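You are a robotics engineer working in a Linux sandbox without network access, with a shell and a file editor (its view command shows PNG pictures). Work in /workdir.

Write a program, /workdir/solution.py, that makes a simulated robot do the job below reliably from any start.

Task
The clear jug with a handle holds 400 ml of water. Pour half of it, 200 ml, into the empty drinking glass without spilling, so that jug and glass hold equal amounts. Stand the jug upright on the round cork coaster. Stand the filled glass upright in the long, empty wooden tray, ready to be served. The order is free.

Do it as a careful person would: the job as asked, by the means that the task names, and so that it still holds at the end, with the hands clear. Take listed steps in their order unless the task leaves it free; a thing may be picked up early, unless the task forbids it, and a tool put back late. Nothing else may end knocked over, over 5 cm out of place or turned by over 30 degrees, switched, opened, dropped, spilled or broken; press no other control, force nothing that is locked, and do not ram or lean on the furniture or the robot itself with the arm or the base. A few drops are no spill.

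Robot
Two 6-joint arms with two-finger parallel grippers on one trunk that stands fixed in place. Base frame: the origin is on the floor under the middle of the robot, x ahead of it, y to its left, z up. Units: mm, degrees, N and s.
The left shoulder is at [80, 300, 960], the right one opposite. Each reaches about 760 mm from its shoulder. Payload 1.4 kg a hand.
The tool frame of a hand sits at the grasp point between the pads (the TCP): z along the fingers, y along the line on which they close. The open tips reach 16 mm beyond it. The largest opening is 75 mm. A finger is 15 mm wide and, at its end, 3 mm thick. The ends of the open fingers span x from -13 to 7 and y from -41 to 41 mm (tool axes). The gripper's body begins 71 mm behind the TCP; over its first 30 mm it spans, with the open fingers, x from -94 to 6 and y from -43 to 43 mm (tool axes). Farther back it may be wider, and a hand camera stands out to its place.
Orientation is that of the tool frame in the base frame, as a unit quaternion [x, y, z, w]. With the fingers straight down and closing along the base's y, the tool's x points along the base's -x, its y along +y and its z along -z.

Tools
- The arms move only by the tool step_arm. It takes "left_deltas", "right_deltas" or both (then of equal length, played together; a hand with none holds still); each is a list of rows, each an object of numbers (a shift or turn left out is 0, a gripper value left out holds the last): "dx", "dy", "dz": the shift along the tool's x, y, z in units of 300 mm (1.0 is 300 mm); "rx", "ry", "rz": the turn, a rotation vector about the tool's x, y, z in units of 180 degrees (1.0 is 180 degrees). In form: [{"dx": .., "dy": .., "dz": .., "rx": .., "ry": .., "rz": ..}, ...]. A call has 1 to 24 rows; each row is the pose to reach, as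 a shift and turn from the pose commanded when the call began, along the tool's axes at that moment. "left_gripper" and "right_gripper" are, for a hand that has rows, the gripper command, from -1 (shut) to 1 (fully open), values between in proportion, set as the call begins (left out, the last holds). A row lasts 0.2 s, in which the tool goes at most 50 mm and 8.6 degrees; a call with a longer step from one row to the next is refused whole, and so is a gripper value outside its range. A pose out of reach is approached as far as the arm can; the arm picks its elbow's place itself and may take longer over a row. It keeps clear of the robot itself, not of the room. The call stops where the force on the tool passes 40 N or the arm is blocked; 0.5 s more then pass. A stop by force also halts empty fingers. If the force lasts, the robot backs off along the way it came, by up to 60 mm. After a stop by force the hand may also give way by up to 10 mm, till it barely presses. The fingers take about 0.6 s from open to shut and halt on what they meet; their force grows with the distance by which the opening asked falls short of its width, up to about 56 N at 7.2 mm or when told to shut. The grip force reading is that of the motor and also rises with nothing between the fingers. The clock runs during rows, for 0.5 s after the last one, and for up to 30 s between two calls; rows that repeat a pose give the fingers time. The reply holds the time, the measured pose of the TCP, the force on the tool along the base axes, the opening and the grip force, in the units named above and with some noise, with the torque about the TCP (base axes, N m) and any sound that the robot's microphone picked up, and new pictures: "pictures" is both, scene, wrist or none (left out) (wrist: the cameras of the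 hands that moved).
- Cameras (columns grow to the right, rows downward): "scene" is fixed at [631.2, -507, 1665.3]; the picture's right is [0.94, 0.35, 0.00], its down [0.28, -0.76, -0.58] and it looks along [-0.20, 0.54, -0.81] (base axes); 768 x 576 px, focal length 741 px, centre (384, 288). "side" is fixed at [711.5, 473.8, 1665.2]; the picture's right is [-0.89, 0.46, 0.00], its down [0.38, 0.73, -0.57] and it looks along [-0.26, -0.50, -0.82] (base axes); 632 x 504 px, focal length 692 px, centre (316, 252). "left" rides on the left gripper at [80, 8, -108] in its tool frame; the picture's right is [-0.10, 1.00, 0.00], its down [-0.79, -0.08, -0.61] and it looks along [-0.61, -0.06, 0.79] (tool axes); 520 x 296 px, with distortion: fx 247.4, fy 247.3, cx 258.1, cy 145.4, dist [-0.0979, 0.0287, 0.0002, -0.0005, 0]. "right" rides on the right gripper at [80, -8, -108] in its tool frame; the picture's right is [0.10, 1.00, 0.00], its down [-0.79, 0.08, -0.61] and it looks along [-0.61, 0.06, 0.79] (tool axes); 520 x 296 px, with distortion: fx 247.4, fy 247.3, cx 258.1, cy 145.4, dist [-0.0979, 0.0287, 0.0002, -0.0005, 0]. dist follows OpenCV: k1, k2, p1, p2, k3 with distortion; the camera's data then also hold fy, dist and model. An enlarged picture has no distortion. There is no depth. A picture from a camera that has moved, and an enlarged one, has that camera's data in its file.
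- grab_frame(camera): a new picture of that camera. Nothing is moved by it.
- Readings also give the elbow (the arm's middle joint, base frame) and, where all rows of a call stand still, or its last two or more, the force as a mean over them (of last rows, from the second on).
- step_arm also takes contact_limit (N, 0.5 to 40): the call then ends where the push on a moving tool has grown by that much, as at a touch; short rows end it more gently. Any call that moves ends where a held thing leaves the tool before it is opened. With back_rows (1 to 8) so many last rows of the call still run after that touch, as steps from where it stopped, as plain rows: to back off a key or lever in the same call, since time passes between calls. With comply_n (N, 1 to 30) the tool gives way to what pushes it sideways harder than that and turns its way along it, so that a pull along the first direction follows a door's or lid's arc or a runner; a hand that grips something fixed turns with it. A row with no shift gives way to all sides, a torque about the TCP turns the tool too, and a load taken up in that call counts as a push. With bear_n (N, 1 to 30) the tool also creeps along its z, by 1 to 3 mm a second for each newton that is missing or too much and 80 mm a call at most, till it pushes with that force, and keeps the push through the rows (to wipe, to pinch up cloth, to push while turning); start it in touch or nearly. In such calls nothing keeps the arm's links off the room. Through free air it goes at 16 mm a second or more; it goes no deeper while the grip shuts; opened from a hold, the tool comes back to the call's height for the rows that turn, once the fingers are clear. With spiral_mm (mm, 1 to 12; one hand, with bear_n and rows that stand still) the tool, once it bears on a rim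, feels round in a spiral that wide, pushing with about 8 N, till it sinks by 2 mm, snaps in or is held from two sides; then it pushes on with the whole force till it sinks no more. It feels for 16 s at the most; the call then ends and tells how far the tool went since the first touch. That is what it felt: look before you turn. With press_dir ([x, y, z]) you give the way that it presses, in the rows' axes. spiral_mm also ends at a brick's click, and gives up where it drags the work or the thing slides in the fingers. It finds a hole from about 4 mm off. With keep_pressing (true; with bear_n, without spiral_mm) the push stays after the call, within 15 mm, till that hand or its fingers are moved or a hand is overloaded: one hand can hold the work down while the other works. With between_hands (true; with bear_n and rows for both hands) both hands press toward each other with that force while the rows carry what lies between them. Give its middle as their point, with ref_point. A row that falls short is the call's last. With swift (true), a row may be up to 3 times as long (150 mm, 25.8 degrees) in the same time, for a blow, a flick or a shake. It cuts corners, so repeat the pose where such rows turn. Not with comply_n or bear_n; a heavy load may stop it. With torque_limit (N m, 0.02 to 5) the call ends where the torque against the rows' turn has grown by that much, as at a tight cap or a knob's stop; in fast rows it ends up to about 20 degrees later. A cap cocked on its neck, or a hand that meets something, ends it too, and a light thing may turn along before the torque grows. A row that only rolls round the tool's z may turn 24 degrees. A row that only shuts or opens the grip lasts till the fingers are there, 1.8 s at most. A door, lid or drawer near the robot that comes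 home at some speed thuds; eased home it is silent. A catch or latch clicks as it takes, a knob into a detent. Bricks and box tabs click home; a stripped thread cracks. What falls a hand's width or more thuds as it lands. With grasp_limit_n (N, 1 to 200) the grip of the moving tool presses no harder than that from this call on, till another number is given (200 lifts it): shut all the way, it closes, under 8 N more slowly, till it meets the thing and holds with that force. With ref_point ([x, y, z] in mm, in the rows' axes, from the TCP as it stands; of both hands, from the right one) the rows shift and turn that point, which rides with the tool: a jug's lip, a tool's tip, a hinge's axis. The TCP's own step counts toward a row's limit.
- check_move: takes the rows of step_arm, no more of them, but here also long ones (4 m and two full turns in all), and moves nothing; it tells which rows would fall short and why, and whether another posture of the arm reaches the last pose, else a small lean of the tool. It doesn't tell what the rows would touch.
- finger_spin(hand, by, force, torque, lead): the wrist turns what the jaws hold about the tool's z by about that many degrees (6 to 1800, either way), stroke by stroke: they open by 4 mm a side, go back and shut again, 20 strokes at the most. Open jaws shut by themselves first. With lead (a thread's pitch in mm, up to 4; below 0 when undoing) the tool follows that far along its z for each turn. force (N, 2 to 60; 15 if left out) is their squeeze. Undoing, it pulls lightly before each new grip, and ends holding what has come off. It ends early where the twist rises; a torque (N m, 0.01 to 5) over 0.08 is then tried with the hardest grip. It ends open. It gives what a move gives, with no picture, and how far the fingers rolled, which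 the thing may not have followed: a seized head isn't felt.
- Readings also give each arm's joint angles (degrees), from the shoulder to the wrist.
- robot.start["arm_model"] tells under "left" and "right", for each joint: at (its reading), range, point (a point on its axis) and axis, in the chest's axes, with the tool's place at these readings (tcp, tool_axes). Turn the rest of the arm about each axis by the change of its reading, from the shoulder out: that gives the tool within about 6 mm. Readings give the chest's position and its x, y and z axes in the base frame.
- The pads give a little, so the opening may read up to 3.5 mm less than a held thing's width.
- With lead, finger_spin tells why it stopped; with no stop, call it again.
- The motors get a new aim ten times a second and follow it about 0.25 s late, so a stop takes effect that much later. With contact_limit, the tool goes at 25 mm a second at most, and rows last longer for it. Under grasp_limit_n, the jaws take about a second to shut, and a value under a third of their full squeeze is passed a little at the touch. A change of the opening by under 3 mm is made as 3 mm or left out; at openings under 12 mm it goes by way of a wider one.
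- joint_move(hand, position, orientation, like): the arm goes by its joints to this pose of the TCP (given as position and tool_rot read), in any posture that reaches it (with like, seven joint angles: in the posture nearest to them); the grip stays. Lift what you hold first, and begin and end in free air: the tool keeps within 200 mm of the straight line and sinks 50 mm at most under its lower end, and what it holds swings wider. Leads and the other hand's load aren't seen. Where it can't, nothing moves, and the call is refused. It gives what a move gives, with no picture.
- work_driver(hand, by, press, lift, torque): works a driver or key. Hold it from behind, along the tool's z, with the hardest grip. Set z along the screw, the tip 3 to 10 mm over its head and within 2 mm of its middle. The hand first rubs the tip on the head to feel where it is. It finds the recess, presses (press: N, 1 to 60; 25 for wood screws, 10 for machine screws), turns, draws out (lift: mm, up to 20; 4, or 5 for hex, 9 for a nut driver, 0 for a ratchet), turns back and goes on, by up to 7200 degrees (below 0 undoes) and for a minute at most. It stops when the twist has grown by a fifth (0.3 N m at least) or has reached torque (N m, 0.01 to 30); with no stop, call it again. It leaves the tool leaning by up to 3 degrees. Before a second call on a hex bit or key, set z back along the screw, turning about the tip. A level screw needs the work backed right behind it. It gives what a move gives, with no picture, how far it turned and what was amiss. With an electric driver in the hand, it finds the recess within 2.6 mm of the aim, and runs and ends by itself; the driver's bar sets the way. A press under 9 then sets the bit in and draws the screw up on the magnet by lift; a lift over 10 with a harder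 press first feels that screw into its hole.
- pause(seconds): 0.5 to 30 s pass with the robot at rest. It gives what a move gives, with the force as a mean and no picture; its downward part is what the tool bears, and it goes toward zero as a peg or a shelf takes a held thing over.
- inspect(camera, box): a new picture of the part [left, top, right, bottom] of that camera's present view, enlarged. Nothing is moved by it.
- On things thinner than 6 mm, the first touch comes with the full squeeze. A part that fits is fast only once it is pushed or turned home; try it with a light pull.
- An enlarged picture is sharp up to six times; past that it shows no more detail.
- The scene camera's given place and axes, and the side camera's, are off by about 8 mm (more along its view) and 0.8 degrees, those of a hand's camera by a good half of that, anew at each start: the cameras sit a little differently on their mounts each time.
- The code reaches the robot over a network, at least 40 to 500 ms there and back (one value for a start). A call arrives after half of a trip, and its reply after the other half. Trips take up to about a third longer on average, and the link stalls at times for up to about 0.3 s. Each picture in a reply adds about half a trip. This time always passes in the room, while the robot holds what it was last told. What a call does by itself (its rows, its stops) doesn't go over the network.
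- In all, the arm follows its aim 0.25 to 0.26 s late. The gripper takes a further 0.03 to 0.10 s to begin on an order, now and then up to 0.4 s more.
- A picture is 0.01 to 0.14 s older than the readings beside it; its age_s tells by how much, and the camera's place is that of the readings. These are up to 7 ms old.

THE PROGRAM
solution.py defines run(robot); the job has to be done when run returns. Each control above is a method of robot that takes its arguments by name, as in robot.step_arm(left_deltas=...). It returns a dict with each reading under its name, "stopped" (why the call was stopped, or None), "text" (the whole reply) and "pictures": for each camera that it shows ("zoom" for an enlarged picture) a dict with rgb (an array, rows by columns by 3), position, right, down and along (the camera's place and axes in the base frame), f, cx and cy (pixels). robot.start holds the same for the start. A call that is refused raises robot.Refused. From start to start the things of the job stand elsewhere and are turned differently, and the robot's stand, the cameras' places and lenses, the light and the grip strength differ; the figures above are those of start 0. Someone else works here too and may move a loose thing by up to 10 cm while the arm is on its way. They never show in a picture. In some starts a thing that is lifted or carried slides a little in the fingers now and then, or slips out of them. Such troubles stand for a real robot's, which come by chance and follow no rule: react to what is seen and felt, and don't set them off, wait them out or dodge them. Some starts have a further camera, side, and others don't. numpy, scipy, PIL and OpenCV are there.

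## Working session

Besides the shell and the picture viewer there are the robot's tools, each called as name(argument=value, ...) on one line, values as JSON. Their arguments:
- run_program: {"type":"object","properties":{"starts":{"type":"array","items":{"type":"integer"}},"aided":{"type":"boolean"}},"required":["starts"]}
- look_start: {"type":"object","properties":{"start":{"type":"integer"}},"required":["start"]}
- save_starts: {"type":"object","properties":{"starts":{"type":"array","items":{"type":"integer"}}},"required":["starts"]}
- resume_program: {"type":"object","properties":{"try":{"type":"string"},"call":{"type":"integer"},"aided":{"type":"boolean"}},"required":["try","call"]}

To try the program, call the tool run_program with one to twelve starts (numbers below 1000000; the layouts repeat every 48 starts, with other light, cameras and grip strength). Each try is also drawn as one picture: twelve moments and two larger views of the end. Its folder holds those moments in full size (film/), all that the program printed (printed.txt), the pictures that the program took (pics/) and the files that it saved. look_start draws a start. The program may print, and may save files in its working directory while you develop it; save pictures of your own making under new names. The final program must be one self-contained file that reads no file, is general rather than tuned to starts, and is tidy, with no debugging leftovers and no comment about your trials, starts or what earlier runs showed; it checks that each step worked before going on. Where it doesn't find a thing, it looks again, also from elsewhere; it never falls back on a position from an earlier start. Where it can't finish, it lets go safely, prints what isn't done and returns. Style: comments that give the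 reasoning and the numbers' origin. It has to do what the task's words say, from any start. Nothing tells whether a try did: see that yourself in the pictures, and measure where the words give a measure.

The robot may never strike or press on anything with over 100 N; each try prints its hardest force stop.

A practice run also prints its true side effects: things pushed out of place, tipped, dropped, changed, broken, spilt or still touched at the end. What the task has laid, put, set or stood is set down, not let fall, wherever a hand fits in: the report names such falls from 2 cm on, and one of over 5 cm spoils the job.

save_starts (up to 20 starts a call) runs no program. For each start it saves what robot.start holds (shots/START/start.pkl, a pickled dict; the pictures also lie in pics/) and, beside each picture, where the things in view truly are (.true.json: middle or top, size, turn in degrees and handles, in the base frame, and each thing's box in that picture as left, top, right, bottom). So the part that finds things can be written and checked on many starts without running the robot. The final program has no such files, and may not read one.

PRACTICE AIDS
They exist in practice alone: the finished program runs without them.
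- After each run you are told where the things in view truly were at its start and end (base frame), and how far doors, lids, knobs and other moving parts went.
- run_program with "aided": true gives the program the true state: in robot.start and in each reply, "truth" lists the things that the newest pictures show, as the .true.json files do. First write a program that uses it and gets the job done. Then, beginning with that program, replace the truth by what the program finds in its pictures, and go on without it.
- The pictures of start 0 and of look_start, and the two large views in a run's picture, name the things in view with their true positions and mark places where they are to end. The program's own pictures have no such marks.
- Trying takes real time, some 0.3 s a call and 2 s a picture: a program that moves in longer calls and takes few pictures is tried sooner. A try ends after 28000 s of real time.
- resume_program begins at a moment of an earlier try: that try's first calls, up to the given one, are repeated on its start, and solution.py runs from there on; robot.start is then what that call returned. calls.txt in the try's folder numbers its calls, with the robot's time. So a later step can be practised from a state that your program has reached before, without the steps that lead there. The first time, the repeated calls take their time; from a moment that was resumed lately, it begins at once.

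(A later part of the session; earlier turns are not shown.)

View /workdir/view/m1.png

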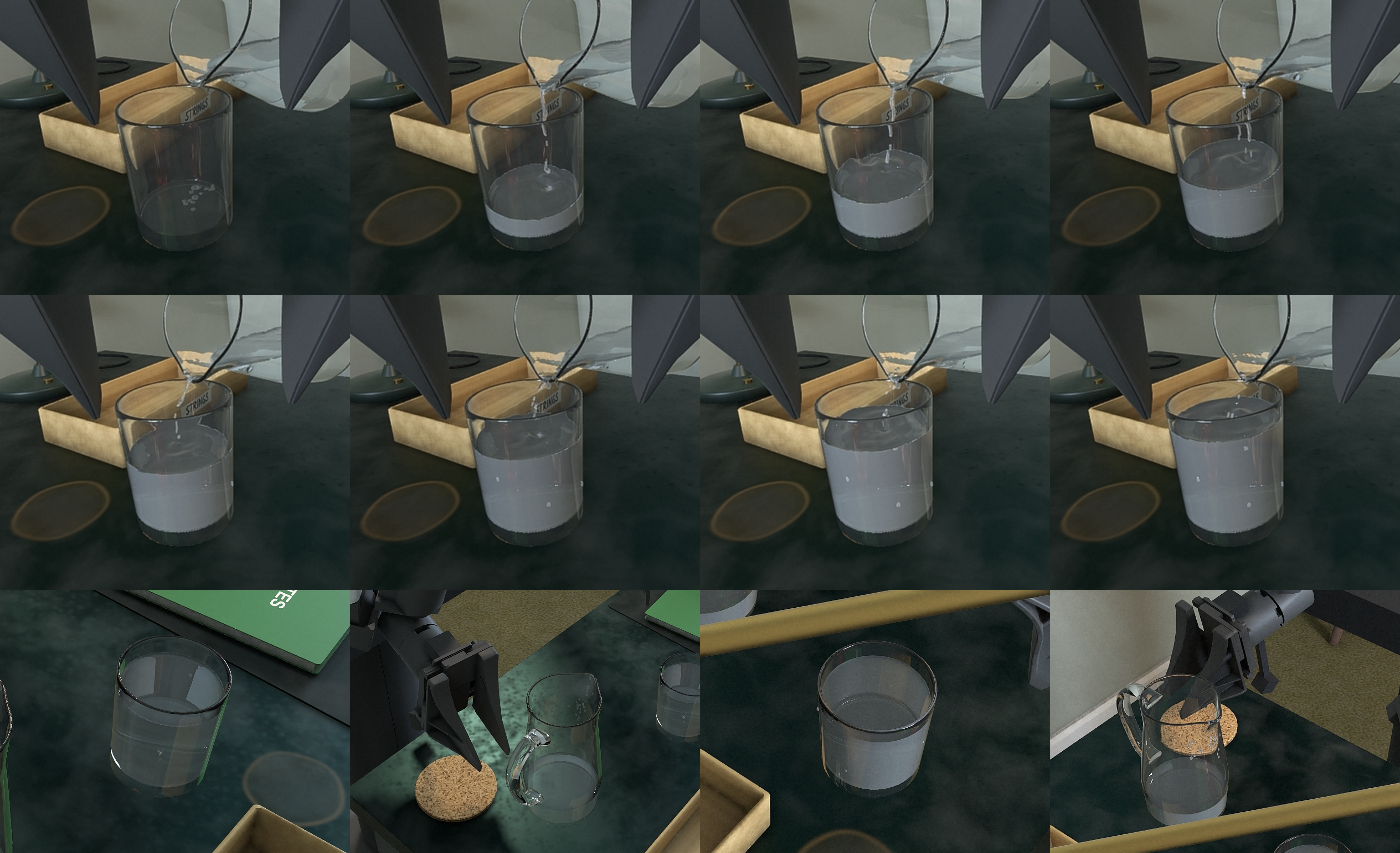

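```bash
cd /workdir; ls; ls dev; cat dev/base.py; cat dev/arm.py
```

```text
dev
pics
runs
shots
solution.py
start0
view
aik.py
arm.py
base.py
e1.py
e2.py
e3.py
e4.py
e5.py
mont.py
summ.py
t1.py
topv.py
ws.py
ws2.py
ws3.py
ws4.py
import numpy as np, cv2, time, json, pickle
from scipy.spatial.transform import Rotation as Rot

def rotv(v): return cv2.Rodrigues(np.asarray(v,float))[0]
def logr(R): return Rot.from_matrix(R).as_rotvec()
def rz(d): return rotv([0,0,np.radians(d)])
def ry(d): return rotv([0,np.radians(d),0])
def rx(d): return rotv([np.radians(d),0,0])
def pose(R,p):
    T=np.eye(4);T[:3,:3]=R;T[:3,3]=p;return T
def inv(T): return pose(T[:3,:3].T,-T[:3,:3].T@T[:3,3])
def tool(yaw,pitch,roll=0):
    """tool z heading yaw, pitched down by pitch, rolled"""
    return rz(yaw)@ry(90+pitch)@rz(roll)
IDX=[0,1,3,4,5,6]
class Kin:
    def __init__(s,start,side):
        m=start['arm_model'][side]
        C=np.array(start['chest axes'],float).T;c=np.array(start['chest position'],float)
        s.q0=np.array(m['at'])[IDX];s.lim=np.array(m['range'])[IDX]
        s.pt=np.array(m['point'])[IDX]@C.T+c;s.ax=np.array(m['axis'])[IDX]@C.T
        s.ax/=np.linalg.norm(s.ax,axis=1)[:,None]
        R=Rot.from_matrix(C@np.array(m['tool_axes']).T).as_matrix()
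        s.T0=pose(R,C@np.array(m['tcp'])+c)
    def chain(s,q):
        R=np.eye(3);t=np.zeros(3);P=[];A=[]
        for a,p,d in zip(s.ax,s.pt,np.radians(np.asarray(q)-s.q0)):
            P.append(R@p+t);A.append(R@a)
            Ri=rotv(a*d);t=t+R@(p-Ri@p);R=R@Ri
        return pose(R,t)@s.T0,np.array(P),np.array(A)
    def fk(s,q): return s.chain(q)[0]
    def ik(s,T,q,it=40):
        q=np.array(q,float)
        for _ in range(it):
            F,P,A=s.chain(q)
            e=np.r_[T[:3,3]-F[:3,3],200*cv2.Rodrigues(T[:3,:3]@F[:3,:3].T)[0].ravel()]
            n=np.linalg.norm(e)
            if n<0.3: break
            J=np.vstack([np.cross(A,F[:3,3]-P).T,200*A.T])
            dq=np.degrees(J.T@np.linalg.solve(J@J.T+(4+n)*np.eye(6),e))
            dq*=min(1,25/np.abs(dq).max())
            q=np.clip(q+dq,s.lim[:,0],s.lim[:,1])
        return q,n
    def margin(s,q): return np.minimum(q-s.lim[:,0],s.lim[:,1]-q)
class Bot:
    def __init__(s,robot):
        s.robot=robot;s.r=dict(robot.start);s.kin={h:Kin(robot.start,h) for h in('left','right')}
    def upd(s,r): s.r.update(r);return r
    def T(s,h): return pose(Rot.from_quat(s.r[h+'_tool_rot']).as_matrix(),s.r[h+'_position'])
    def q(s,h): return np.array(s.r[h+'_joint angles'])[IDX]
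    def rows(s,h,Ts,T0=None):
        T0=s.T(h) if T0 is None else T0
        out=[]
        for T in Ts:
            D=inv(T0)@T;v=np.degrees(logr(D[:3,:3]))/180;p=D[:3,3]/300
            out.append(dict(zip(('dx','dy','dz','rx','ry','rz'),map(float,np.r_[p,v]))))
        return out
    def follow(s,h,Ts,**kw):
        T0=s.T(h)
        for k in range(0,len(Ts),24):
            r=s.upd(s.robot.step_arm(**{h+'_deltas':s.rows(h,Ts[k:k+24],T0)},**kw));T0=Ts[min(k+23,len(Ts)-1)]
            if r['stopped']: print('STOP',r['stopped']);break
        return r
    def line(s,T0,T1,mm=35,deg=7):
        v=logr(T1[:3,:3]@T0[:3,:3].T);d=T1[:3,3]-T0[:3,3]
        n=max(1,int(np.ceil(max(np.linalg.norm(d)/mm,np.degrees(np.linalg.norm(v))/deg))))
        return [pose(rotv(v*k/n)@T0[:3,:3],T0[:3,3]+d*k/n) for k in range(1,n+1)]
    def go(s,h,T,mm=35,deg=7,fix=0,**kw):
        r=s.follow(h,s.line(s.T(h),T,mm,deg),**kw)
        for _ in range(fix): r=s.follow(h,s.line(s.T(h),T,mm,deg),**kw)
        D=inv(T)@s.T(h)
        print('go',h,'err',np.round(s.T(h)[:3,3]-T[:3,3],1),np.round(np.degrees(logr(D[:3,:3])),1),'q',s.q(h),'F',s.r[h+'_wrist_force'],s.r[h+'_ft_torque'],'op',s.r[h+'_opening'],[l for l in r['text'].split('\n') if 'reach' in l or 'sound' in l])
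        return r
    def grip(s,h,mm,**kw):
        return s.upd(s.robot.step_arm(**{h+'_deltas':[{}],h+'_gripper':float(np.clip(mm/37.5-1,-1,1))},**kw))
def project(p,X):
    d=np.asarray(X,float)-p['position'];z=d@p['along'];x=d@p['right']/z;y=d@p['down']/z
    if 'dist' in p:
        k1,k2,p1,p2,k3=p['dist'];r2=x*x+y*y;k=1+k1*r2+k2*r2*r2+k3*r2**3
        x,y=x*k+2*p1*x*y+p2*(r2+2*x*x),y*k+p1*(r2+2*y*y)+2*p2*x*y
    return np.stack([p['cx']+p['f']*x,p['cy']+p.get('fy',p['f'])*y],-1)
def truth(r,name):
    for t in r.get('truth',[]):
        if t['name']==name and 'centre' in t: return t
def boxof(p,X,pad=0):
    u=project(p,X);h,w=p['rgb'].shape[:2]
    return [int(max(0,u[:,0].min()-pad)),int(max(0,u[:,1].min()-pad)),int(min(w,u[:,0].max()+pad)),int(min(h,u[:,1].max()+pad))]
def cube(c,r,h): return np.array([[c[0]+a*r,c[1]+b*r,c[2]+d*h] for a in(-1,1) for b in(-1,1) for d in(-1,1)])
def loadpic(f):
    p=json.load(open(f[:-4]+'.json'));p={k:(np.array(v,float) if isinstance(v,list) else v) for k,v in p.items()}
    p['rgb']=cv2.imread(f)[:,:,::-1].copy();return p
def plane_view(p,O,U,V,ur,vr,s):
    u=np.arange(ur[0],ur[1],1/s);v=np.arange(vr[1],vr[0],-1/s)
    X=np.asarray(O,float)+u[None,:,None]*np.asarray(U,float)+v[:,None,None]*np.asarray(V,float)
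    m=project(p,X).astype(np.float32)-0.5
    return cv2.remap(p['rgb'],m[...,0],m[...,1],cv2.INTER_CUBIC)
def grid(im,ur,vr,s,step=10):
    im=im.copy()
    for a in range(int(np.ceil(ur[0]/step))*step,ur[1],step):
        for b in range(int(np.ceil(vr[0]/step))*step,vr[1],step):
            cv2.circle(im,(int((a-ur[0])*s),int((vr[1]-b)*s)),1,(255,0,0) if a%50==0 or b%50==0 else (255,255,0),-1)
        if a%20==0: cv2.putText(im,str(a),(int((a-ur[0])*s)-10,12),0,0.4,(255,255,0))
    for b in range(int(np.ceil(vr[0]/20))*20,vr[1],20): cv2.putText(im,str(b),(0,int((vr[1]-b)*s)+4),0,0.4,(255,255,0))
    return im
def save(f,im): cv2.imwrite(f,np.ascontiguousarray(im[:,:,::-1]))
KP=np.array([80,80,80,10,10,10.])
class Arm:
    def __init__(s,robot,side,state):
        s.robot=robot;s.side=side;s.r=state;s.sg=1 if side=='right' else -1
        s.lim=np.array(robot.start['arm_model'][side]['range'])[IDX]
        s.cmd=s.T;s.bias=np.zeros(6);s.mass=0;s.com=np.zeros(3);s.aim=s.T;s.log=[]
    @property
    def T(s): return pose(Rot.from_quat(s.r[s.side+'_tool_rot']).as_matrix(),s.r[s.side+'_position'])
    @property
    def opening(s): return s.r[s.side+'_opening']
    def ik(s,T):
        T=np.asarray(T);R=T[...,:3,:3];p=T[...,:3,3]
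        W=p-R[...,0]*44.3-R[...,2]*166.5-np.array([60,-300*s.sg,0])
        yaw=np.arctan2(W[...,1],W[...,0]);c,n=np.cos(yaw),np.sin(yaw)
        rad=np.stack([c,n,0*c],-1);tan=np.stack([-n,c,0*c],-1)
        z=R[...,2];q6=np.arcsin(np.clip((z*tan).sum(-1),-1,1));pit=np.arctan2(-z[...,2],(z*rad).sum(-1))
        x0=-rad*np.sin(pit)[...,None]-np.array([0,0,1])*np.cos(pit)[...,None];y0=np.cross(z,x0)
        q7=np.arctan2((R[...,0]*y0).sum(-1),(R[...,0]*x0).sum(-1))
        r5=np.hypot(W[...,0],W[...,1])-20-74*np.cos(pit);z5=W[...,2]-960+74*np.sin(pit)
        d=np.hypot(r5,z5);a,b=264,252.2
        e=np.arccos(np.clip((d*d-a*a-b*b)/(2*a*b),-1,1))
        up=np.arctan2(z5,r5)+np.arctan2(b*np.sin(e),a+b*np.cos(e))
        return np.degrees(np.stack([yaw,up,e,pit-e+up,q6,q7],-1)),a+b-d
    def chain(s,q):
        R=rz(q[0]);P=[np.array([60,-300*s.sg,960.])];A=[R[:,2]];y=R[:,1]
        P.append(P[0]+20*R[:,0]);A.append(-y);R=R@ry(-q[1])
        P.append(P[1]+264*R[:,0]);A.append(y);R=R@ry(q[2])
        P.append(P[2]+252.2*R[:,0]);A.append(y);R=R@ry(q[3])
        P.append(P[3]+74*R[:,0]);A.append(R[:,2]);R=R@rz(q[4])
        P.append(P[4]);A.append(R[:,0]);R=R@ry(90)@rz(q[5])
        return pose(R,P[4]+R@[44.3,0,166.5]),np.array(P),np.array(A)
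    def torque(s,q,mass):
        T,P,A=s.chain(q);c=T[:3,:3]@s.com+T[:3,3]
        return (np.cross((c-P)/1000,[0,0,-9.81*mass])*A).sum(1)
    def follow(s,Ts,mass=None,learn=1.0,**kw):
        ms=np.linspace(s.mass,s.mass if mass is None else mass,len(Ts)+1)[1:];s.mass=ms[-1]
        Cs=[]
        for T,m in zip(Ts,ms):
            q=s.ik(T)[0];Cs.append(s.chain(q-np.degrees(s.torque(q,m)/KP)+s.bias)[0])
        for k in range(0,len(Cs),24):
            rows=[]
            for C in Cs[k:k+24]:
                D=inv(s.cmd)@C
                rows.append(dict(zip(('dx','dy','dz','rx','ry','rz'),map(float,np.r_[D[:3,3]/300,logr(D[:3,:3])/np.pi]))))
            r=s.robot.step_arm(**{s.side+'_deltas':rows},**kw);s.r.update(r);s.cmd=C
            for l in r['text'].split('\n'):
                if 'reach' in l or 'sound' in l or 'heard' in l: print('!!',l)
            if r['stopped']:
                print('STOP',r['stopped'][:60]);s.cmd=s.T;s.aim=s.T;s.mass=0;return r
        qm=s.ik(s.T)[0];s.bias+=learn*(q-qm);s.aim=Ts[-1]
        s.log.append(dict(q=qm,qc=s.ik(C)[0],tau=s.torque(qm,1.0),mass=s.mass,F=s.r[s.side+'_wrist_force'],M=s.r[s.side+'_ft_torque'],qt=q))
        return r
    def go(s,T,mm=30,deg=6,n=1,fix=0,tag=None,**kw):
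        T0=s.aim;v=logr(T[:3,:3]@T0[:3,:3].T);d=T[:3,3]-T0[:3,3]
        n=max(n,int(np.ceil(max(np.linalg.norm(d)/mm,np.degrees(np.linalg.norm(v))/deg))))
        r=s.follow([pose(rotv(v*k/n)@T0[:3,:3],T0[:3,3]+d*k/n) for k in range(1,n+1)],**kw)
        for _ in range(fix): r=s.follow([T,T])
        if tag: print(tag,'err',np.round(s.T[:3,3]-T[:3,3],1),np.round(np.degrees(logr(s.T[:3,:3]@T[:3,:3].T)),1),'op',s.opening,'bias',s.bias.round(1))
        return r
    def grip(s,mm,**kw):
        r=s.robot.step_arm(**{s.side+'_deltas':[{}],s.side+'_gripper':float(np.clip(mm/37.5-1,-1,1))},**kw);s.r.update(r);return r
def campose(h,target,yaw,pitch,dist,z):
    R=tool(yaw,pitch);c=np.array([target[0]-dist*np.cos(np.radians(yaw)),target[1]-dist*np.sin(np.radians(yaw)),z])
    return pose(R,c-R@np.array([80,8 if h=='left' else -8,-108]))
def tr(*p): return pose(np.eye(3),p)
```

```bash
cd /workdir; cat dev/e3.py; cat dev/ws4.py; cat dev/topv.py; cat dev/summ.py; cat dev/mont.py
```

```text
def run(robot):
    st=dict(robot.start);A=Arm(robot,'right',st);L=Arm(robot,'left',st)
    print(np.round(A.chain(A.ik(A.T)[0])[0]-A.T,2).max())
    def snap(tag,cam='scene',r=110,c=None):
        c=(A.T@inv(g))[:3]@[10,0,90,1] if c is None else c
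        x=robot.inspect(camera=cam,box=boxof(robot.start['pictures'][cam],cube(c,r,r)));J=truth(x,'water jug')
        E=A.T@inv(g)
        if J: print(tag,'jug',J['centre'],J['yaw'],J['tilt'],'exp',(E[:3]@[17.5,0,84,1]).round(0),np.degrees(np.arccos(E[2,2])).round(1),'op',A.opening,'sag',np.linalg.norm(A.cmd[:3,3]-A.T[:3,3]).round())
    J=truth(robot.start,'water jug');G=np.array(truth(robot.start,'tumbler')['centre']);yaw=J['yaw']
    JP=pose(rz(yaw),np.array([*J['centre'][:2],750])-17.5*rz(yaw)[:,0])
    R=tool(90,12);g=pose(R,np.array([72,0,96])+10*R[:,2])
    A.grip(36)
    A.go(JP@tr(0,-70,30)@g);A.go(JP@tr(0,-50,0)@g,fix=1)
    robot.grab_frame(camera='right')
    A.go(JP@g,mm=8,fix=1);robot.grab_frame(camera='right');snap('at')
    A.grip(0);snap('shut');robot.grab_frame(camera='right')
    A.com=inv(g)[:3]@[3,0,55,1]
    A.go(JP@g,mass=0.7,n=8,learn=0);snap('load')
    A.go(tr(0,0,30)@JP@g,mm=5,mass=0.75,learn=0,tag='lift');A.go(tr(-40,10,40)@JP@pose(rz(-27),[0,0,0])@g,mm=4,deg=1.5,tag='lift');snap('lift');robot.grab_frame(camera='right')
    if A.opening<3 or A.mass==0: return
    L.go(campose('left',G,-48,55,230,925))
    def jp(t,psi=80):
        R=rz(psi+180)@ry(-t);lip=np.array([G[0],G[1],842+28])-15*rz(psi)[:,0]
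        p=lip-R@[-52,0,167];low=p[2]-43*np.sin(np.radians(t));p[2]+=max(0,790-low)
        return pose(R,p)
    A.go(tr(*(-70*rz(80)[:,0]))@jp(0)@g,mm=15,deg=3,tag='near')
    if A.opening<3 or A.mass==0: return
    for t in(15,30,40,50,56,59,62,64,66,68,70,72):
        T=jp(t);T[:3,3]-=max(0,70-1.6*t)*rz(80)[:,0]
        A.go(T@g,mm=10,deg=2,mass=0.75-0.2*np.clip((t-57)/15,0,1))
        if A.opening<3 or A.mass==0: return
        if t>=56:
            st.update(robot.pause(seconds=3))
            snap('t%d'%t,c=G+[0,-20,50],r=80)
            p=robot.grab_frame(camera='left')['pictures']['left']
            robot.inspect(camera='left',box=boxof(p,cube(G+[0,0,10],50,70),10))
    for t in(60,45,30,15,0):
        T=jp(t);T[:3,3]-=max(0,70-1.6*t)*rz(80)[:,0]
        A.go(T@g,mm=10,deg=2)
    JP=tr(-40,10,0)@JP@pose(rz(-27),[0,0,0]);A.go(tr(0,0,35)@JP@g,mm=10,deg=3,fix=1,tag='back');snap('back')
    A.go(JP@g,mm=4,learn=0);A.go(JP@g,mass=0,n=8,learn=0);snap('down')
    A.grip(36);snap('open');A.go(JP@tr(0,-60,0)@g,mm=10)
    for cam in('scene','side'): snap('end',cam,55,G);snap('end',cam,90)
    pickle.dump(A.log,open('log.pkl','wb'))
import sys;sys.path.insert(0,'dev')
from base import *
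exec(open('dev/arm.py').read())
st=pickle.load(open('shots/0/start.pkl','rb'))
class Rb: start=st
A=Arm(Rb,'right',dict(st))
LO=np.array([-140,-28,-11.7,-74.2,-88,-118]);HI=np.array([140,178,161,101.7,88,118])
def ev(JP,g,m):
    T=JP@g;q,sl=A.ik(T);A.com=inv(g)[:3]@[3,0,55,1]
    qc=q-np.degrees(A.torque(q,m)/KP)
    return min(np.minimum(q-LO,HI-q).min(),np.minimum(qc-LO,HI-qc).min(),sl/2),np.linalg.norm(A.chain(qc)[0][:3,3]-A.chain(q)[0][:3,3])
def gx(p0): R=tool(180,p0);return pose(R,np.array([80,0,112])+16*R[:,2])
def jugpose(G,psi,tilt,z=842):
    R=rz(psi+180)@ry(-tilt);lip=np.array([G[0],G[1],z+20])-15*rz(psi)[:,0]
    p=lip-R@[-52,0,167];low=p[2]-43*np.sin(np.radians(tilt))
    p[2]+=max(0,775-low)
    return pose(R,p)
if __name__=='__main__':
  print(A.ik(A.T)[0],st['right_joint angles'])
  for p0 in(10,20,30,40):
    print('stand p0',p0,'rows: jug radial; cols: spout heading off radial 0..90 (margin/sag)')
    for r in(300,350,400,450,500,550,600):
        print(r,' '.join('%3d/%3d'%ev(pose(rz(a+180),[60+r,-300,770]),gx(p0),0.7) for a in range(0,91,15)))
  for p0 in(10,20,30):
    print('pour p0',p0,'rows: glass radial; cols heading off radial 0..90: worst margin over tilt 45..80 / 45..88')
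    for r in(300,350,400,425,450,475):
        print(r,' '.join('%3d/%3d'%tuple(min(ev(jugpose((60+r,-300),a,t),gx(p0),0.55)[0] for t in np.linspace(45,e,8)) for e in(80,88)) for a in range(0,91,15)))
import sys;sys.path.insert(0,'dev')
from base import *
from mont import mont
import os
def things(s):
    T={}
    d=pickle.load(open(f'shots/{s}/start.pkl','rb'))
    for c in d['pictures']:
        for t in json.load(open(f'shots/{s}/pics/000_{c}.true.json'))['things']:
            if 'centre' in t or t['name'] not in T: T[t['name']]=t
    return d,T
if __name__=='__main__':
    print([(s,things(s)[1].get('practice notebook',{}).get('centre',[0,0])[:2]) for s in range(36)])
    ims=[]
    for s in(4,14,29):
        d,T=things(s)
        im=plane_view(d['pictures']['scene'],[0,0,750],[0,-1,0],[1,0,0],(-600,500),(100,1050),0.5)
        for y in range(-500,601,100):
            for x in range(100,1051,100): cv2.circle(im,(int((600-y)*.5),int((1050-x)*.5)),2,(255,0,0) if y==0 or x==500 else (255,255,0),-1)
        ims.append(im)
    save('view/m1.png',mont(ims,3))
import pickle,json,glob,os,numpy as np
for s in sorted(int(x) for x in os.listdir('shots')):
    d=pickle.load(open(f'shots/{s}/start.pkl','rb'))
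    T={}
    for c in d['pictures']:
        for t in json.load(open(f'shots/{s}/pics/000_{c}.true.json'))['things']:
            if 'centre' in t: T[t['name']]=t
    tn=[k for k in T if 'tray' in k]
    e=dict(centre=[0,0,0],size=[0,0,0],yaw=0)
    j,g,c,tr=T.get('water jug',e),T.get('tumbler',e),T.get('coaster',e),T[tn[0]] if tn else e
    I=lambda v:[int(x) for x in v]
    print(s,'J',I(j['centre']),I(j['size']),int(j['yaw']),'G',I(g['centre']),I(g['size']),'C',I(c['centre'])[:2],c['size'][0],'T',tn,I(tr['centre'])[:2],I(tr['size']),int(tr['yaw']),'| cam',I(d['pictures']['scene']['position']),int(d['pictures']['scene']['f']),I(d['pictures']['side']['position']) if 'side' in d['pictures'] else None)
import sys,cv2,numpy as np
def mont(ims,cols,sc=1.0):
    ims=[cv2.resize(i,None,fx=sc,fy=sc,interpolation=cv2.INTER_AREA if sc<1 else cv2.INTER_CUBIC) for i in ims]
    h=max(i.shape[0] for i in ims);w=max(i.shape[1] for i in ims)
    rows=(len(ims)+cols-1)//cols
    M=np.zeros((rows*h,cols*w,3),np.uint8)
    for k,i in enumerate(ims):
        M[k//cols*h:k//cols*h+i.shape[0],k%cols*w:k%cols*w+i.shape[1]]=i
    return M
if __name__=='__main__':
    out,cols,sc=sys.argv[1],int(sys.argv[2]),float(sys.argv[3])
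    cv2.imwrite(out,mont([cv2.imread(f) for f in sys.argv[4:]],cols,sc))
```

View /workdir/start0/pics/000_scene.png

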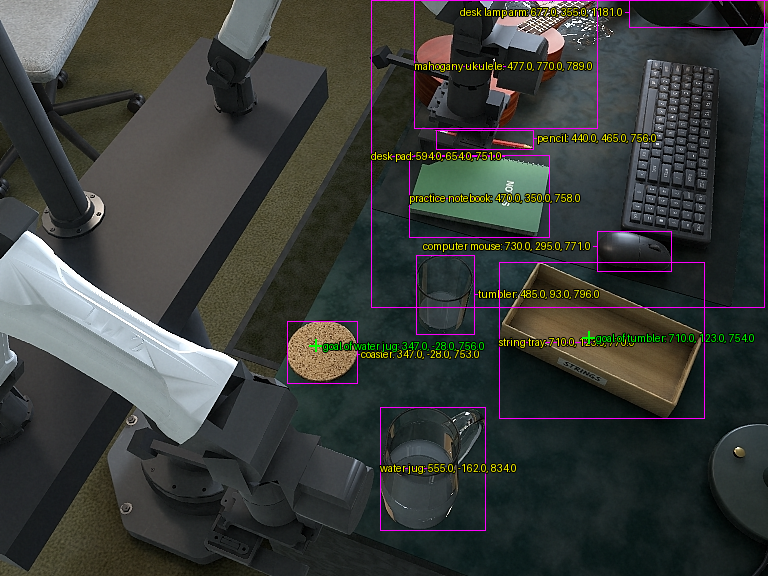

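```bash
cd /workdir; python dev/summ.py; cat shots/3/pics/000_scene.true.json | head -80; ls runs; ls runs/014_start14 runs/014_start14/pics | head -80
```

```text
0 J [555, -162, 834] [140, 95, 168] 56 G [485, 93, 796] [80, 78, 92] C [347, -28] 100.0 T ['string tray'] [710, 123] [250, 130, 40] -10 | cam [631, -507, 1665] 740 [711, 473, 1665]
1 J [595, -160, 834] [140, 95, 168] -49 G [400, 184, 796] [80, 78, 92] C [300, -35] 100.0 T ['string tray'] [614, 83] [250, 130, 40] 4 | cam [893, -350, 1562] 566 [942, 346, 1521]
2 J [540, -184, 834] [140, 95, 168] 28 G [433, 23, 796] [80, 78, 92] C [360, -156] 100.0 T ['string tray'] [700, 49] [250, 130, 40] 109 | cam [839, -346, 1654] 581 [428, 518, 1654]
3 J [531, -263, 834] [140, 95, 168] 153 G [577, -17, 796] [80, 78, 92] C [353, -153] 100.0 T [] [0, 0] [0, 0, 0] 0 | cam [913, -499, 1577] 602 [234, 599, 1578]
4 J [661, -234, 834] [140, 95, 168] 58 G [527, 21, 796] [80, 78, 92] C [402, -22] 100.0 T [] [0, 0] [0, 0, 0] 0 | cam [1009, -321, 1600] 573 [827, 503, 1587]
5 J [567, -125, 834] [140, 95, 168] 143 G [437, 26, 796] [80, 78, 92] C [300, -153] 100.0 T ['string tray'] [678, 58] [250, 130, 40] -5 | cam [876, -471, 1558] 651 [951, 499, 1465]
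6 J [552, -154, 834] [140, 95, 168] 81 G [479, 34, 796] [80, 78, 92] C [400, -145] 100.0 T ['string tray'] [699, -85] [250, 130, 40] 85 | cam [892, -621, 1412] 593 [223, 135, 2165]
7 J [569, -131, 834] [140, 95, 168] 159 G [359, 103, 796] [80, 78, 92] C [371, -129] 100.0 T ['string tray'] [667, 41] [250, 130, 40] 178 | cam [939, -374, 1552] 563 [822, 489, 1552]
8 J [596, -255, 834] [140, 95, 168] 170 G [369, 53, 796] [80, 78, 92] C [418, -205] 100.0 T ['string tray'] [650, 7] [250, 130, 40] 178 | cam [848, -606, 1392] 633 [416, -216, 1781]
9 J [486, -180, 834] [140, 95, 168] -64 G [296, 102, 796] [80, 78, 92] C [318, -136] 100.0 T ['string tray'] [672, -34] [250, 130, 40] 105 | cam [-26, -640, 1420] 720 [48, 1824, 2028]
10 J [560, -16, 834] [140, 95, 168] 78 G [399, 128, 796] [80, 78, 92] C [434, -113] 100.0 T ['string tray'] [771, 129] [250, 130, 40] -92 | cam [1040, -476, 1410] 636 [943, 517, 1472]
11 J [538, -77, 834] [140, 95, 168] 12 G [511, 70, 796] [80, 78, 92] C [377, -251] 100.0 T [] [0, 0] [0, 0, 0] 0 | cam [454, -709, 1979] 791 [871, 331, 1693]
12 J [507, -300, 834] [140, 95, 168] -9 G [361, -77, 796] [80, 78, 92] C [347, -228] 100.0 T ['string tray'] [691, 0] [250, 130, 40] -1 | cam [213, 440, 1660] 632 [706, -718, 1663]
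13 J [606, -171, 834] [140, 95, 168] 129 G [449, 45, 796] [80, 78, 92] C [452, -99] 100.0 T ['string tray'] [742, 140] [250, 130, 40] 14 | cam [913, -552, 1494] 722 [728, 1019, 1564]
14 J [542, -100, 834] [140, 95, 168] -73 G [542, 123, 796] [80, 78, 92] C [400, -155] 100.0 T ['string tray'] [700, -17] [250, 130, 40] -88 | cam [864, -518, 1500] 597 [964, 395, 1516]
15 J [618, -124, 834] [140, 95, 168] -9 G [409, 125, 796] [80, 78, 92] C [447, -76] 100.0 T ['string tray'] [672, 70] [250, 130, 40] 177 | cam [782, -494, 1560] 675 [818, 473, 1559]
16 J [495, -106, 834] [140, 95, 168] 39 G [511, 177, 796] [80, 78, 92] C [313, -143] 100.0 T ['string tray'] [696, 103] [250, 130, 40] 93 | cam [808, 377, 1627] 599 [793, -397, 1627]
17 J [607, -222, 834] [140, 95, 168] 95 G [472, 74, 796] [80, 78, 92] C [392, -106] 100.0 T ['string tray'] [691, 91] [250, 130, 40] 1 | cam [732, -566, 1543] 638 [959, 510, 1436]
18 J [454, -120, 834] [140, 95, 168] -87 G [470, 27, 796] [80, 78, 92] C [315, -76] 100.0 T ['string tray'] [671, -60] [250, 130, 40] 112 | cam [506, 639, 1599] 791 [823, -533, 1572]
19 J [520, -145, 834] [140, 95, 168] -39 G [357, 136, 796] [80, 78, 92] C [351, -177] 100.0 T ['string tray'] [719, 33] [250, 130, 40] 177 | cam [305, -566, 1616] 703 [841, 457, 1616]
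20 J [559, -170, 834] [140, 95, 168] -70 G [304, 115, 796] [80, 78, 92] C [389, -88] 100.0 T ['string tray'] [628, 36] [250, 130, 40] -25 | cam [761, -478, 1597] 602 [889, 354, 1597]
21 J [634, -239, 834] [140, 95, 168] -41 G [485, 48, 796] [80, 78, 92] C [360, -93] 100.0 T ['string tray'] [685, 33] [250, 130, 40] 56 | cam [906, -459, 1551] 574 [907, 439, 1551]
22 J [643, -181, 834] [140, 95, 168] 167 G [341, 86, 796] [80, 78, 92] C [370, -104] 100.0 T ['string tray'] [716, 63] [250, 130, 40] 178 | cam [768, -403, 1686] 563 [338, 488, 1686]
23 J [537, -176, 834] [140, 95, 168] -157 G [393, -22, 796] [80, 78, 92] C [364, -234] 100.0 T ['string tray'] [655, 40] [250, 130, 40] -28 | cam [921, 149, 1663] 681 [507, 690, 1948]
24 J [489, -284, 834] [140, 95, 168] -176 G [450, 36, 796] [80, 78, 92] C [329, -241] 100.0 T ['string tray'] [652, 7] [250, 130, 40] -19 | cam [953, -45, 1659] 569 [261, 470, 1659]
25 J [592, -204, 834] [140, 95, 168] 97 G [532, 30, 796] [80, 78, 92] C [403, -203] 100.0 T ['string tray'] [756, -88] [250, 130, 40] 104 | cam [716, -706, 1492] 689 [306, 71, 1853]
26 J [549, -175, 834] [140, 95, 168] 116 G [425, 66, 796] [80, 78, 92] C [380, -228] 100.0 T ['string tray'] [738, -111] [250, 130, 40] 108 | cam [977, 273, 1699] 791 [572, -774, 1975]
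27 J [554, -304, 834] [140, 95, 168] 178 G [406, 70, 796] [80, 78, 92] C [340, -129] 100.0 T ['string tray'] [632, 15] [250, 130, 40] 92 | cam [433, -671, 1671] 721 [941, -86, 1671]
28 J [587, -269, 834] [140, 95, 168] -174 G [564, -18, 796] [80, 78, 92] C [372, -170] 100.0 T [] [0, 0] [0, 0, 0] 0 | cam [1001, -548, 1475] 600 [529, 200, 1839]
29 J [465, -79, 834] [140, 95, 168] -178 G [448, 106, 796] [80, 78, 92] C [310, -100] 100.0 T ['string tray'] [687, 135] [250, 130, 40] -131 | cam [871, -302, 1669] 607 [859, 608, 1948]
30 J [441, -259, 834] [140, 95, 168] -134 G [474, 66, 796] [80, 78, 92] C [343, -136] 100.0 T ['string tray'] [638, -102] [250, 130, 40] -13 | cam [984, 135, 1559] 703 [440, 511, 1559]
31 J [538, -275, 834] [140, 95, 168] -80 G [534, -16, 796] [80, 78, 92] C [359, -227] 100.0 T [] [0, 0] [0, 0, 0] 0 | cam [769, -739, 1603] 673 [143, 462, 1602]
32 J [477, -149, 834] [140, 95, 168] -17 G [393, 69, 796] [80, 78, 92] C [292, -180] 100.0 T ['string tray'] [640, 102] [250, 130, 40] -163 | cam [99, -73, 1779] 568 [635, 54, 2166]
33 J [587, -237, 834] [140, 95, 168] -142 G [435, 112, 796] [80, 78, 92] C [359, -91] 100.0 T ['string tray'] [686, 40] [250, 130, 40] 64 | cam [898, -266, 1655] 536 [899, 335, 1614]
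34 J [627, -147, 834] [140, 95, 168] 5 G [461, -2, 796] [80, 78, 92] C [420, -152] 100.0 T ['string tray'] [675, 38] [250, 130, 40] -31 | cam [979, -387, 1528] 579 [946, 576, 1365]
35 J [628, -180, 834] [140, 95, 168] -65 G [388, 160, 796] [80, 78, 92] C [436, -191] 100.0 T ['string tray'] [631, 14] [250, 130, 40] -13 | cam [703, -412, 1653] 513 [862, 252, 1653]
{"time_s": 0.0, "things": [{"name": "water jug", "centre": [531.0, -263.0, 834.0], "size": [140.0, 95.0, 168.0], "yaw": 153.0, "tilt": 0, "foot_top_z": [750.0, 918.0], "handles": [[473.0, -234.0, 857.0]], "box": [271, 345, 346, 471]}, {"name": "tumbler", "centre": [577.0, -17.0, 796.0], "size": [80.0, 78.0, 92.0], "yaw": -154.0, "tilt": 0, "foot_top_z": [750.0, 842.0], "box": [423, 298, 475, 370]}, {"name": "coaster", "top": [353.0, -153.0, 756.0], "size": [80.0, 80.0], "yaw": 131.0}, {"name": "string tray", "top": [756.0, -71.0, 754.0], "size": [242.0, 122.0], "yaw": -92.0}, {"name": "pencil", "centre": [440.0, 365.0, 756.0], "size": [172.0, 8.0, 8.0], "yaw": 7.0, "tilt": 0, "foot_top_z": [752.0, 760.0], "box": [481, 183, 558, 219]}, {"name": "practice notebook", "centre": [470.0, 250.0, 758.0], "size": [155.0, 210.0, 13.0], "yaw": -84.0, "tilt": 0, "foot_top_z": [752.0, 765.0], "box": [427, 192, 562, 286]}, {"name": "coaster", "centre": [353.0, -153.0, 753.0], "size": [100.0, 100.0, 6.0], "yaw": 131.0, "tilt": 0, "foot_top_z": [750.0, 756.0], "box": [275, 299, 322, 347]}, {"name": "mahogany ukulele", "centre": [477.0, 670.0, 789.0], "size": [202.0, 597.0, 73.0], "yaw": -26.0, "tilt": 0, "foot_top_z": [752.0, 825.0], "box": [486, 101, 737, 197]}, {"name": "desk pad", "centre": [594.0, 554.0, 751.0], "size": [809.0, 581.0, 2.0], "yaw": -90.0, "tilt": 0, "foot_top_z": [750.0, 752.0], "box": [400, 71, 768, 401]}, {"name":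 "computer mouse", "centre": [730.0, 195.0, 771.0], "size": [63.0, 112.0, 38.0], "yaw": -80.0, "tilt": 0, "foot_top_z": [752.0, 790.0], "box": [566, 302, 633, 348]}, {"name": "mahogany ukulele a string", "centre": [496.0, 669.0, 818.0], "moves": "slides", "axis": [0.9, -0.44, 0.0], "now": 0.0, "shut_open": [0.0, 3.0], "box": [553, 110, 700, 138]}, {"name": "mahogany ukulele e string", "centre": [486.0, 674.0, 818.0], "moves": "slides", "axis": [0.9, -0.44, 0.0], "now": 0.0, "shut_open": [0.0, 3.0], "box": [558, 108, 697, 133]}, {"name": "mahogany ukulele c string", "centre": [476.0, 679.0, 818.0], "moves": "slides", "axis": [0.9, -0.44, 0.0], "now": 0.0, "shut_open": [0.0, 3.0], "box": [558, 106, 694, 129]}, {"name": "mahogany ukulele g string", "centre": [466.0, 684.0, 818.0], "moves": "slides", "axis": [0.9, -0.44, 0.0], "now": 0.0, "shut_open": [0.0, 3.0], "box": [554, 111, 644, 126]}, {"name": "desk lamp arm", "centre": [677.0, 255.0, 1181.0], "moves": "turns", "axis": [-0.78, -0.62, 0.0], "pivot": [945.0, -90.0, 1110.0], "now": 0.1, "shut_open": [-25.0, 30.0], "box": [618, 17, 752, 396]}, {"name": "keyboard", "centre": [755.0, 465.0, 765.0], "size": [440.0, 135.0, 26.0], "yaw": -86.0, "tilt": 0, "foot_top_z": [752.0, 778.0], "box": [599, 179, 767, 346]}]}003_start0
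004_start17
005_start17
005_start8
006_start14
007_start14
008_start14
009_start14
010_start29
011_start4
012_start14
013_start14
014_start14
runs/014_start14:
calls.txt
film
film.png
log.pkl
pics
printed.txt
solution.py

runs/014_start14/pics:
000_left.json
000_left.png
000_right.json
000_right.png
000_scene.json
000_scene.png
000_side.json
000_side.png
006_right.json
006_right.png
009_right.json
009_right.png
010_zoom.json
010_zoom.png
013_zoom.json
013_zoom.png
014_right.json
014_right.png
016_zoom.json
016_zoom.png
020_zoom.json
020_zoom.png
021_right.json
021_right.png
032_zoom.json
032_zoom.png
033_left.json
033_left.png
035_zoom.json
035_zoom.png
038_zoom.json
038_zoom.png
039_left.json
039_left.png
041_zoom.json
041_zoom.png
044_zoom.json
044_zoom.png
045_left.json
045_left.png
046_zoom.json
046_zoom.png
050_zoom.json
050_zoom.png
051_left.json
051_left.png
052_zoom.json
052_zoom.png
056_zoom.json
056_zoom.png
057_left.json
057_left.png
058_zoom.json
058_zoom.png
061_zoom.json
061_zoom.png
062_left.json
062_left.png
064_zoom.json
064_zoom.png
067_zoom.json
067_zoom.png
068_left.json
068_left.png
069_zoom.json
069_zoom.png
073_zoom.json
073_zoom.png
074_left.json
074_left.png
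```

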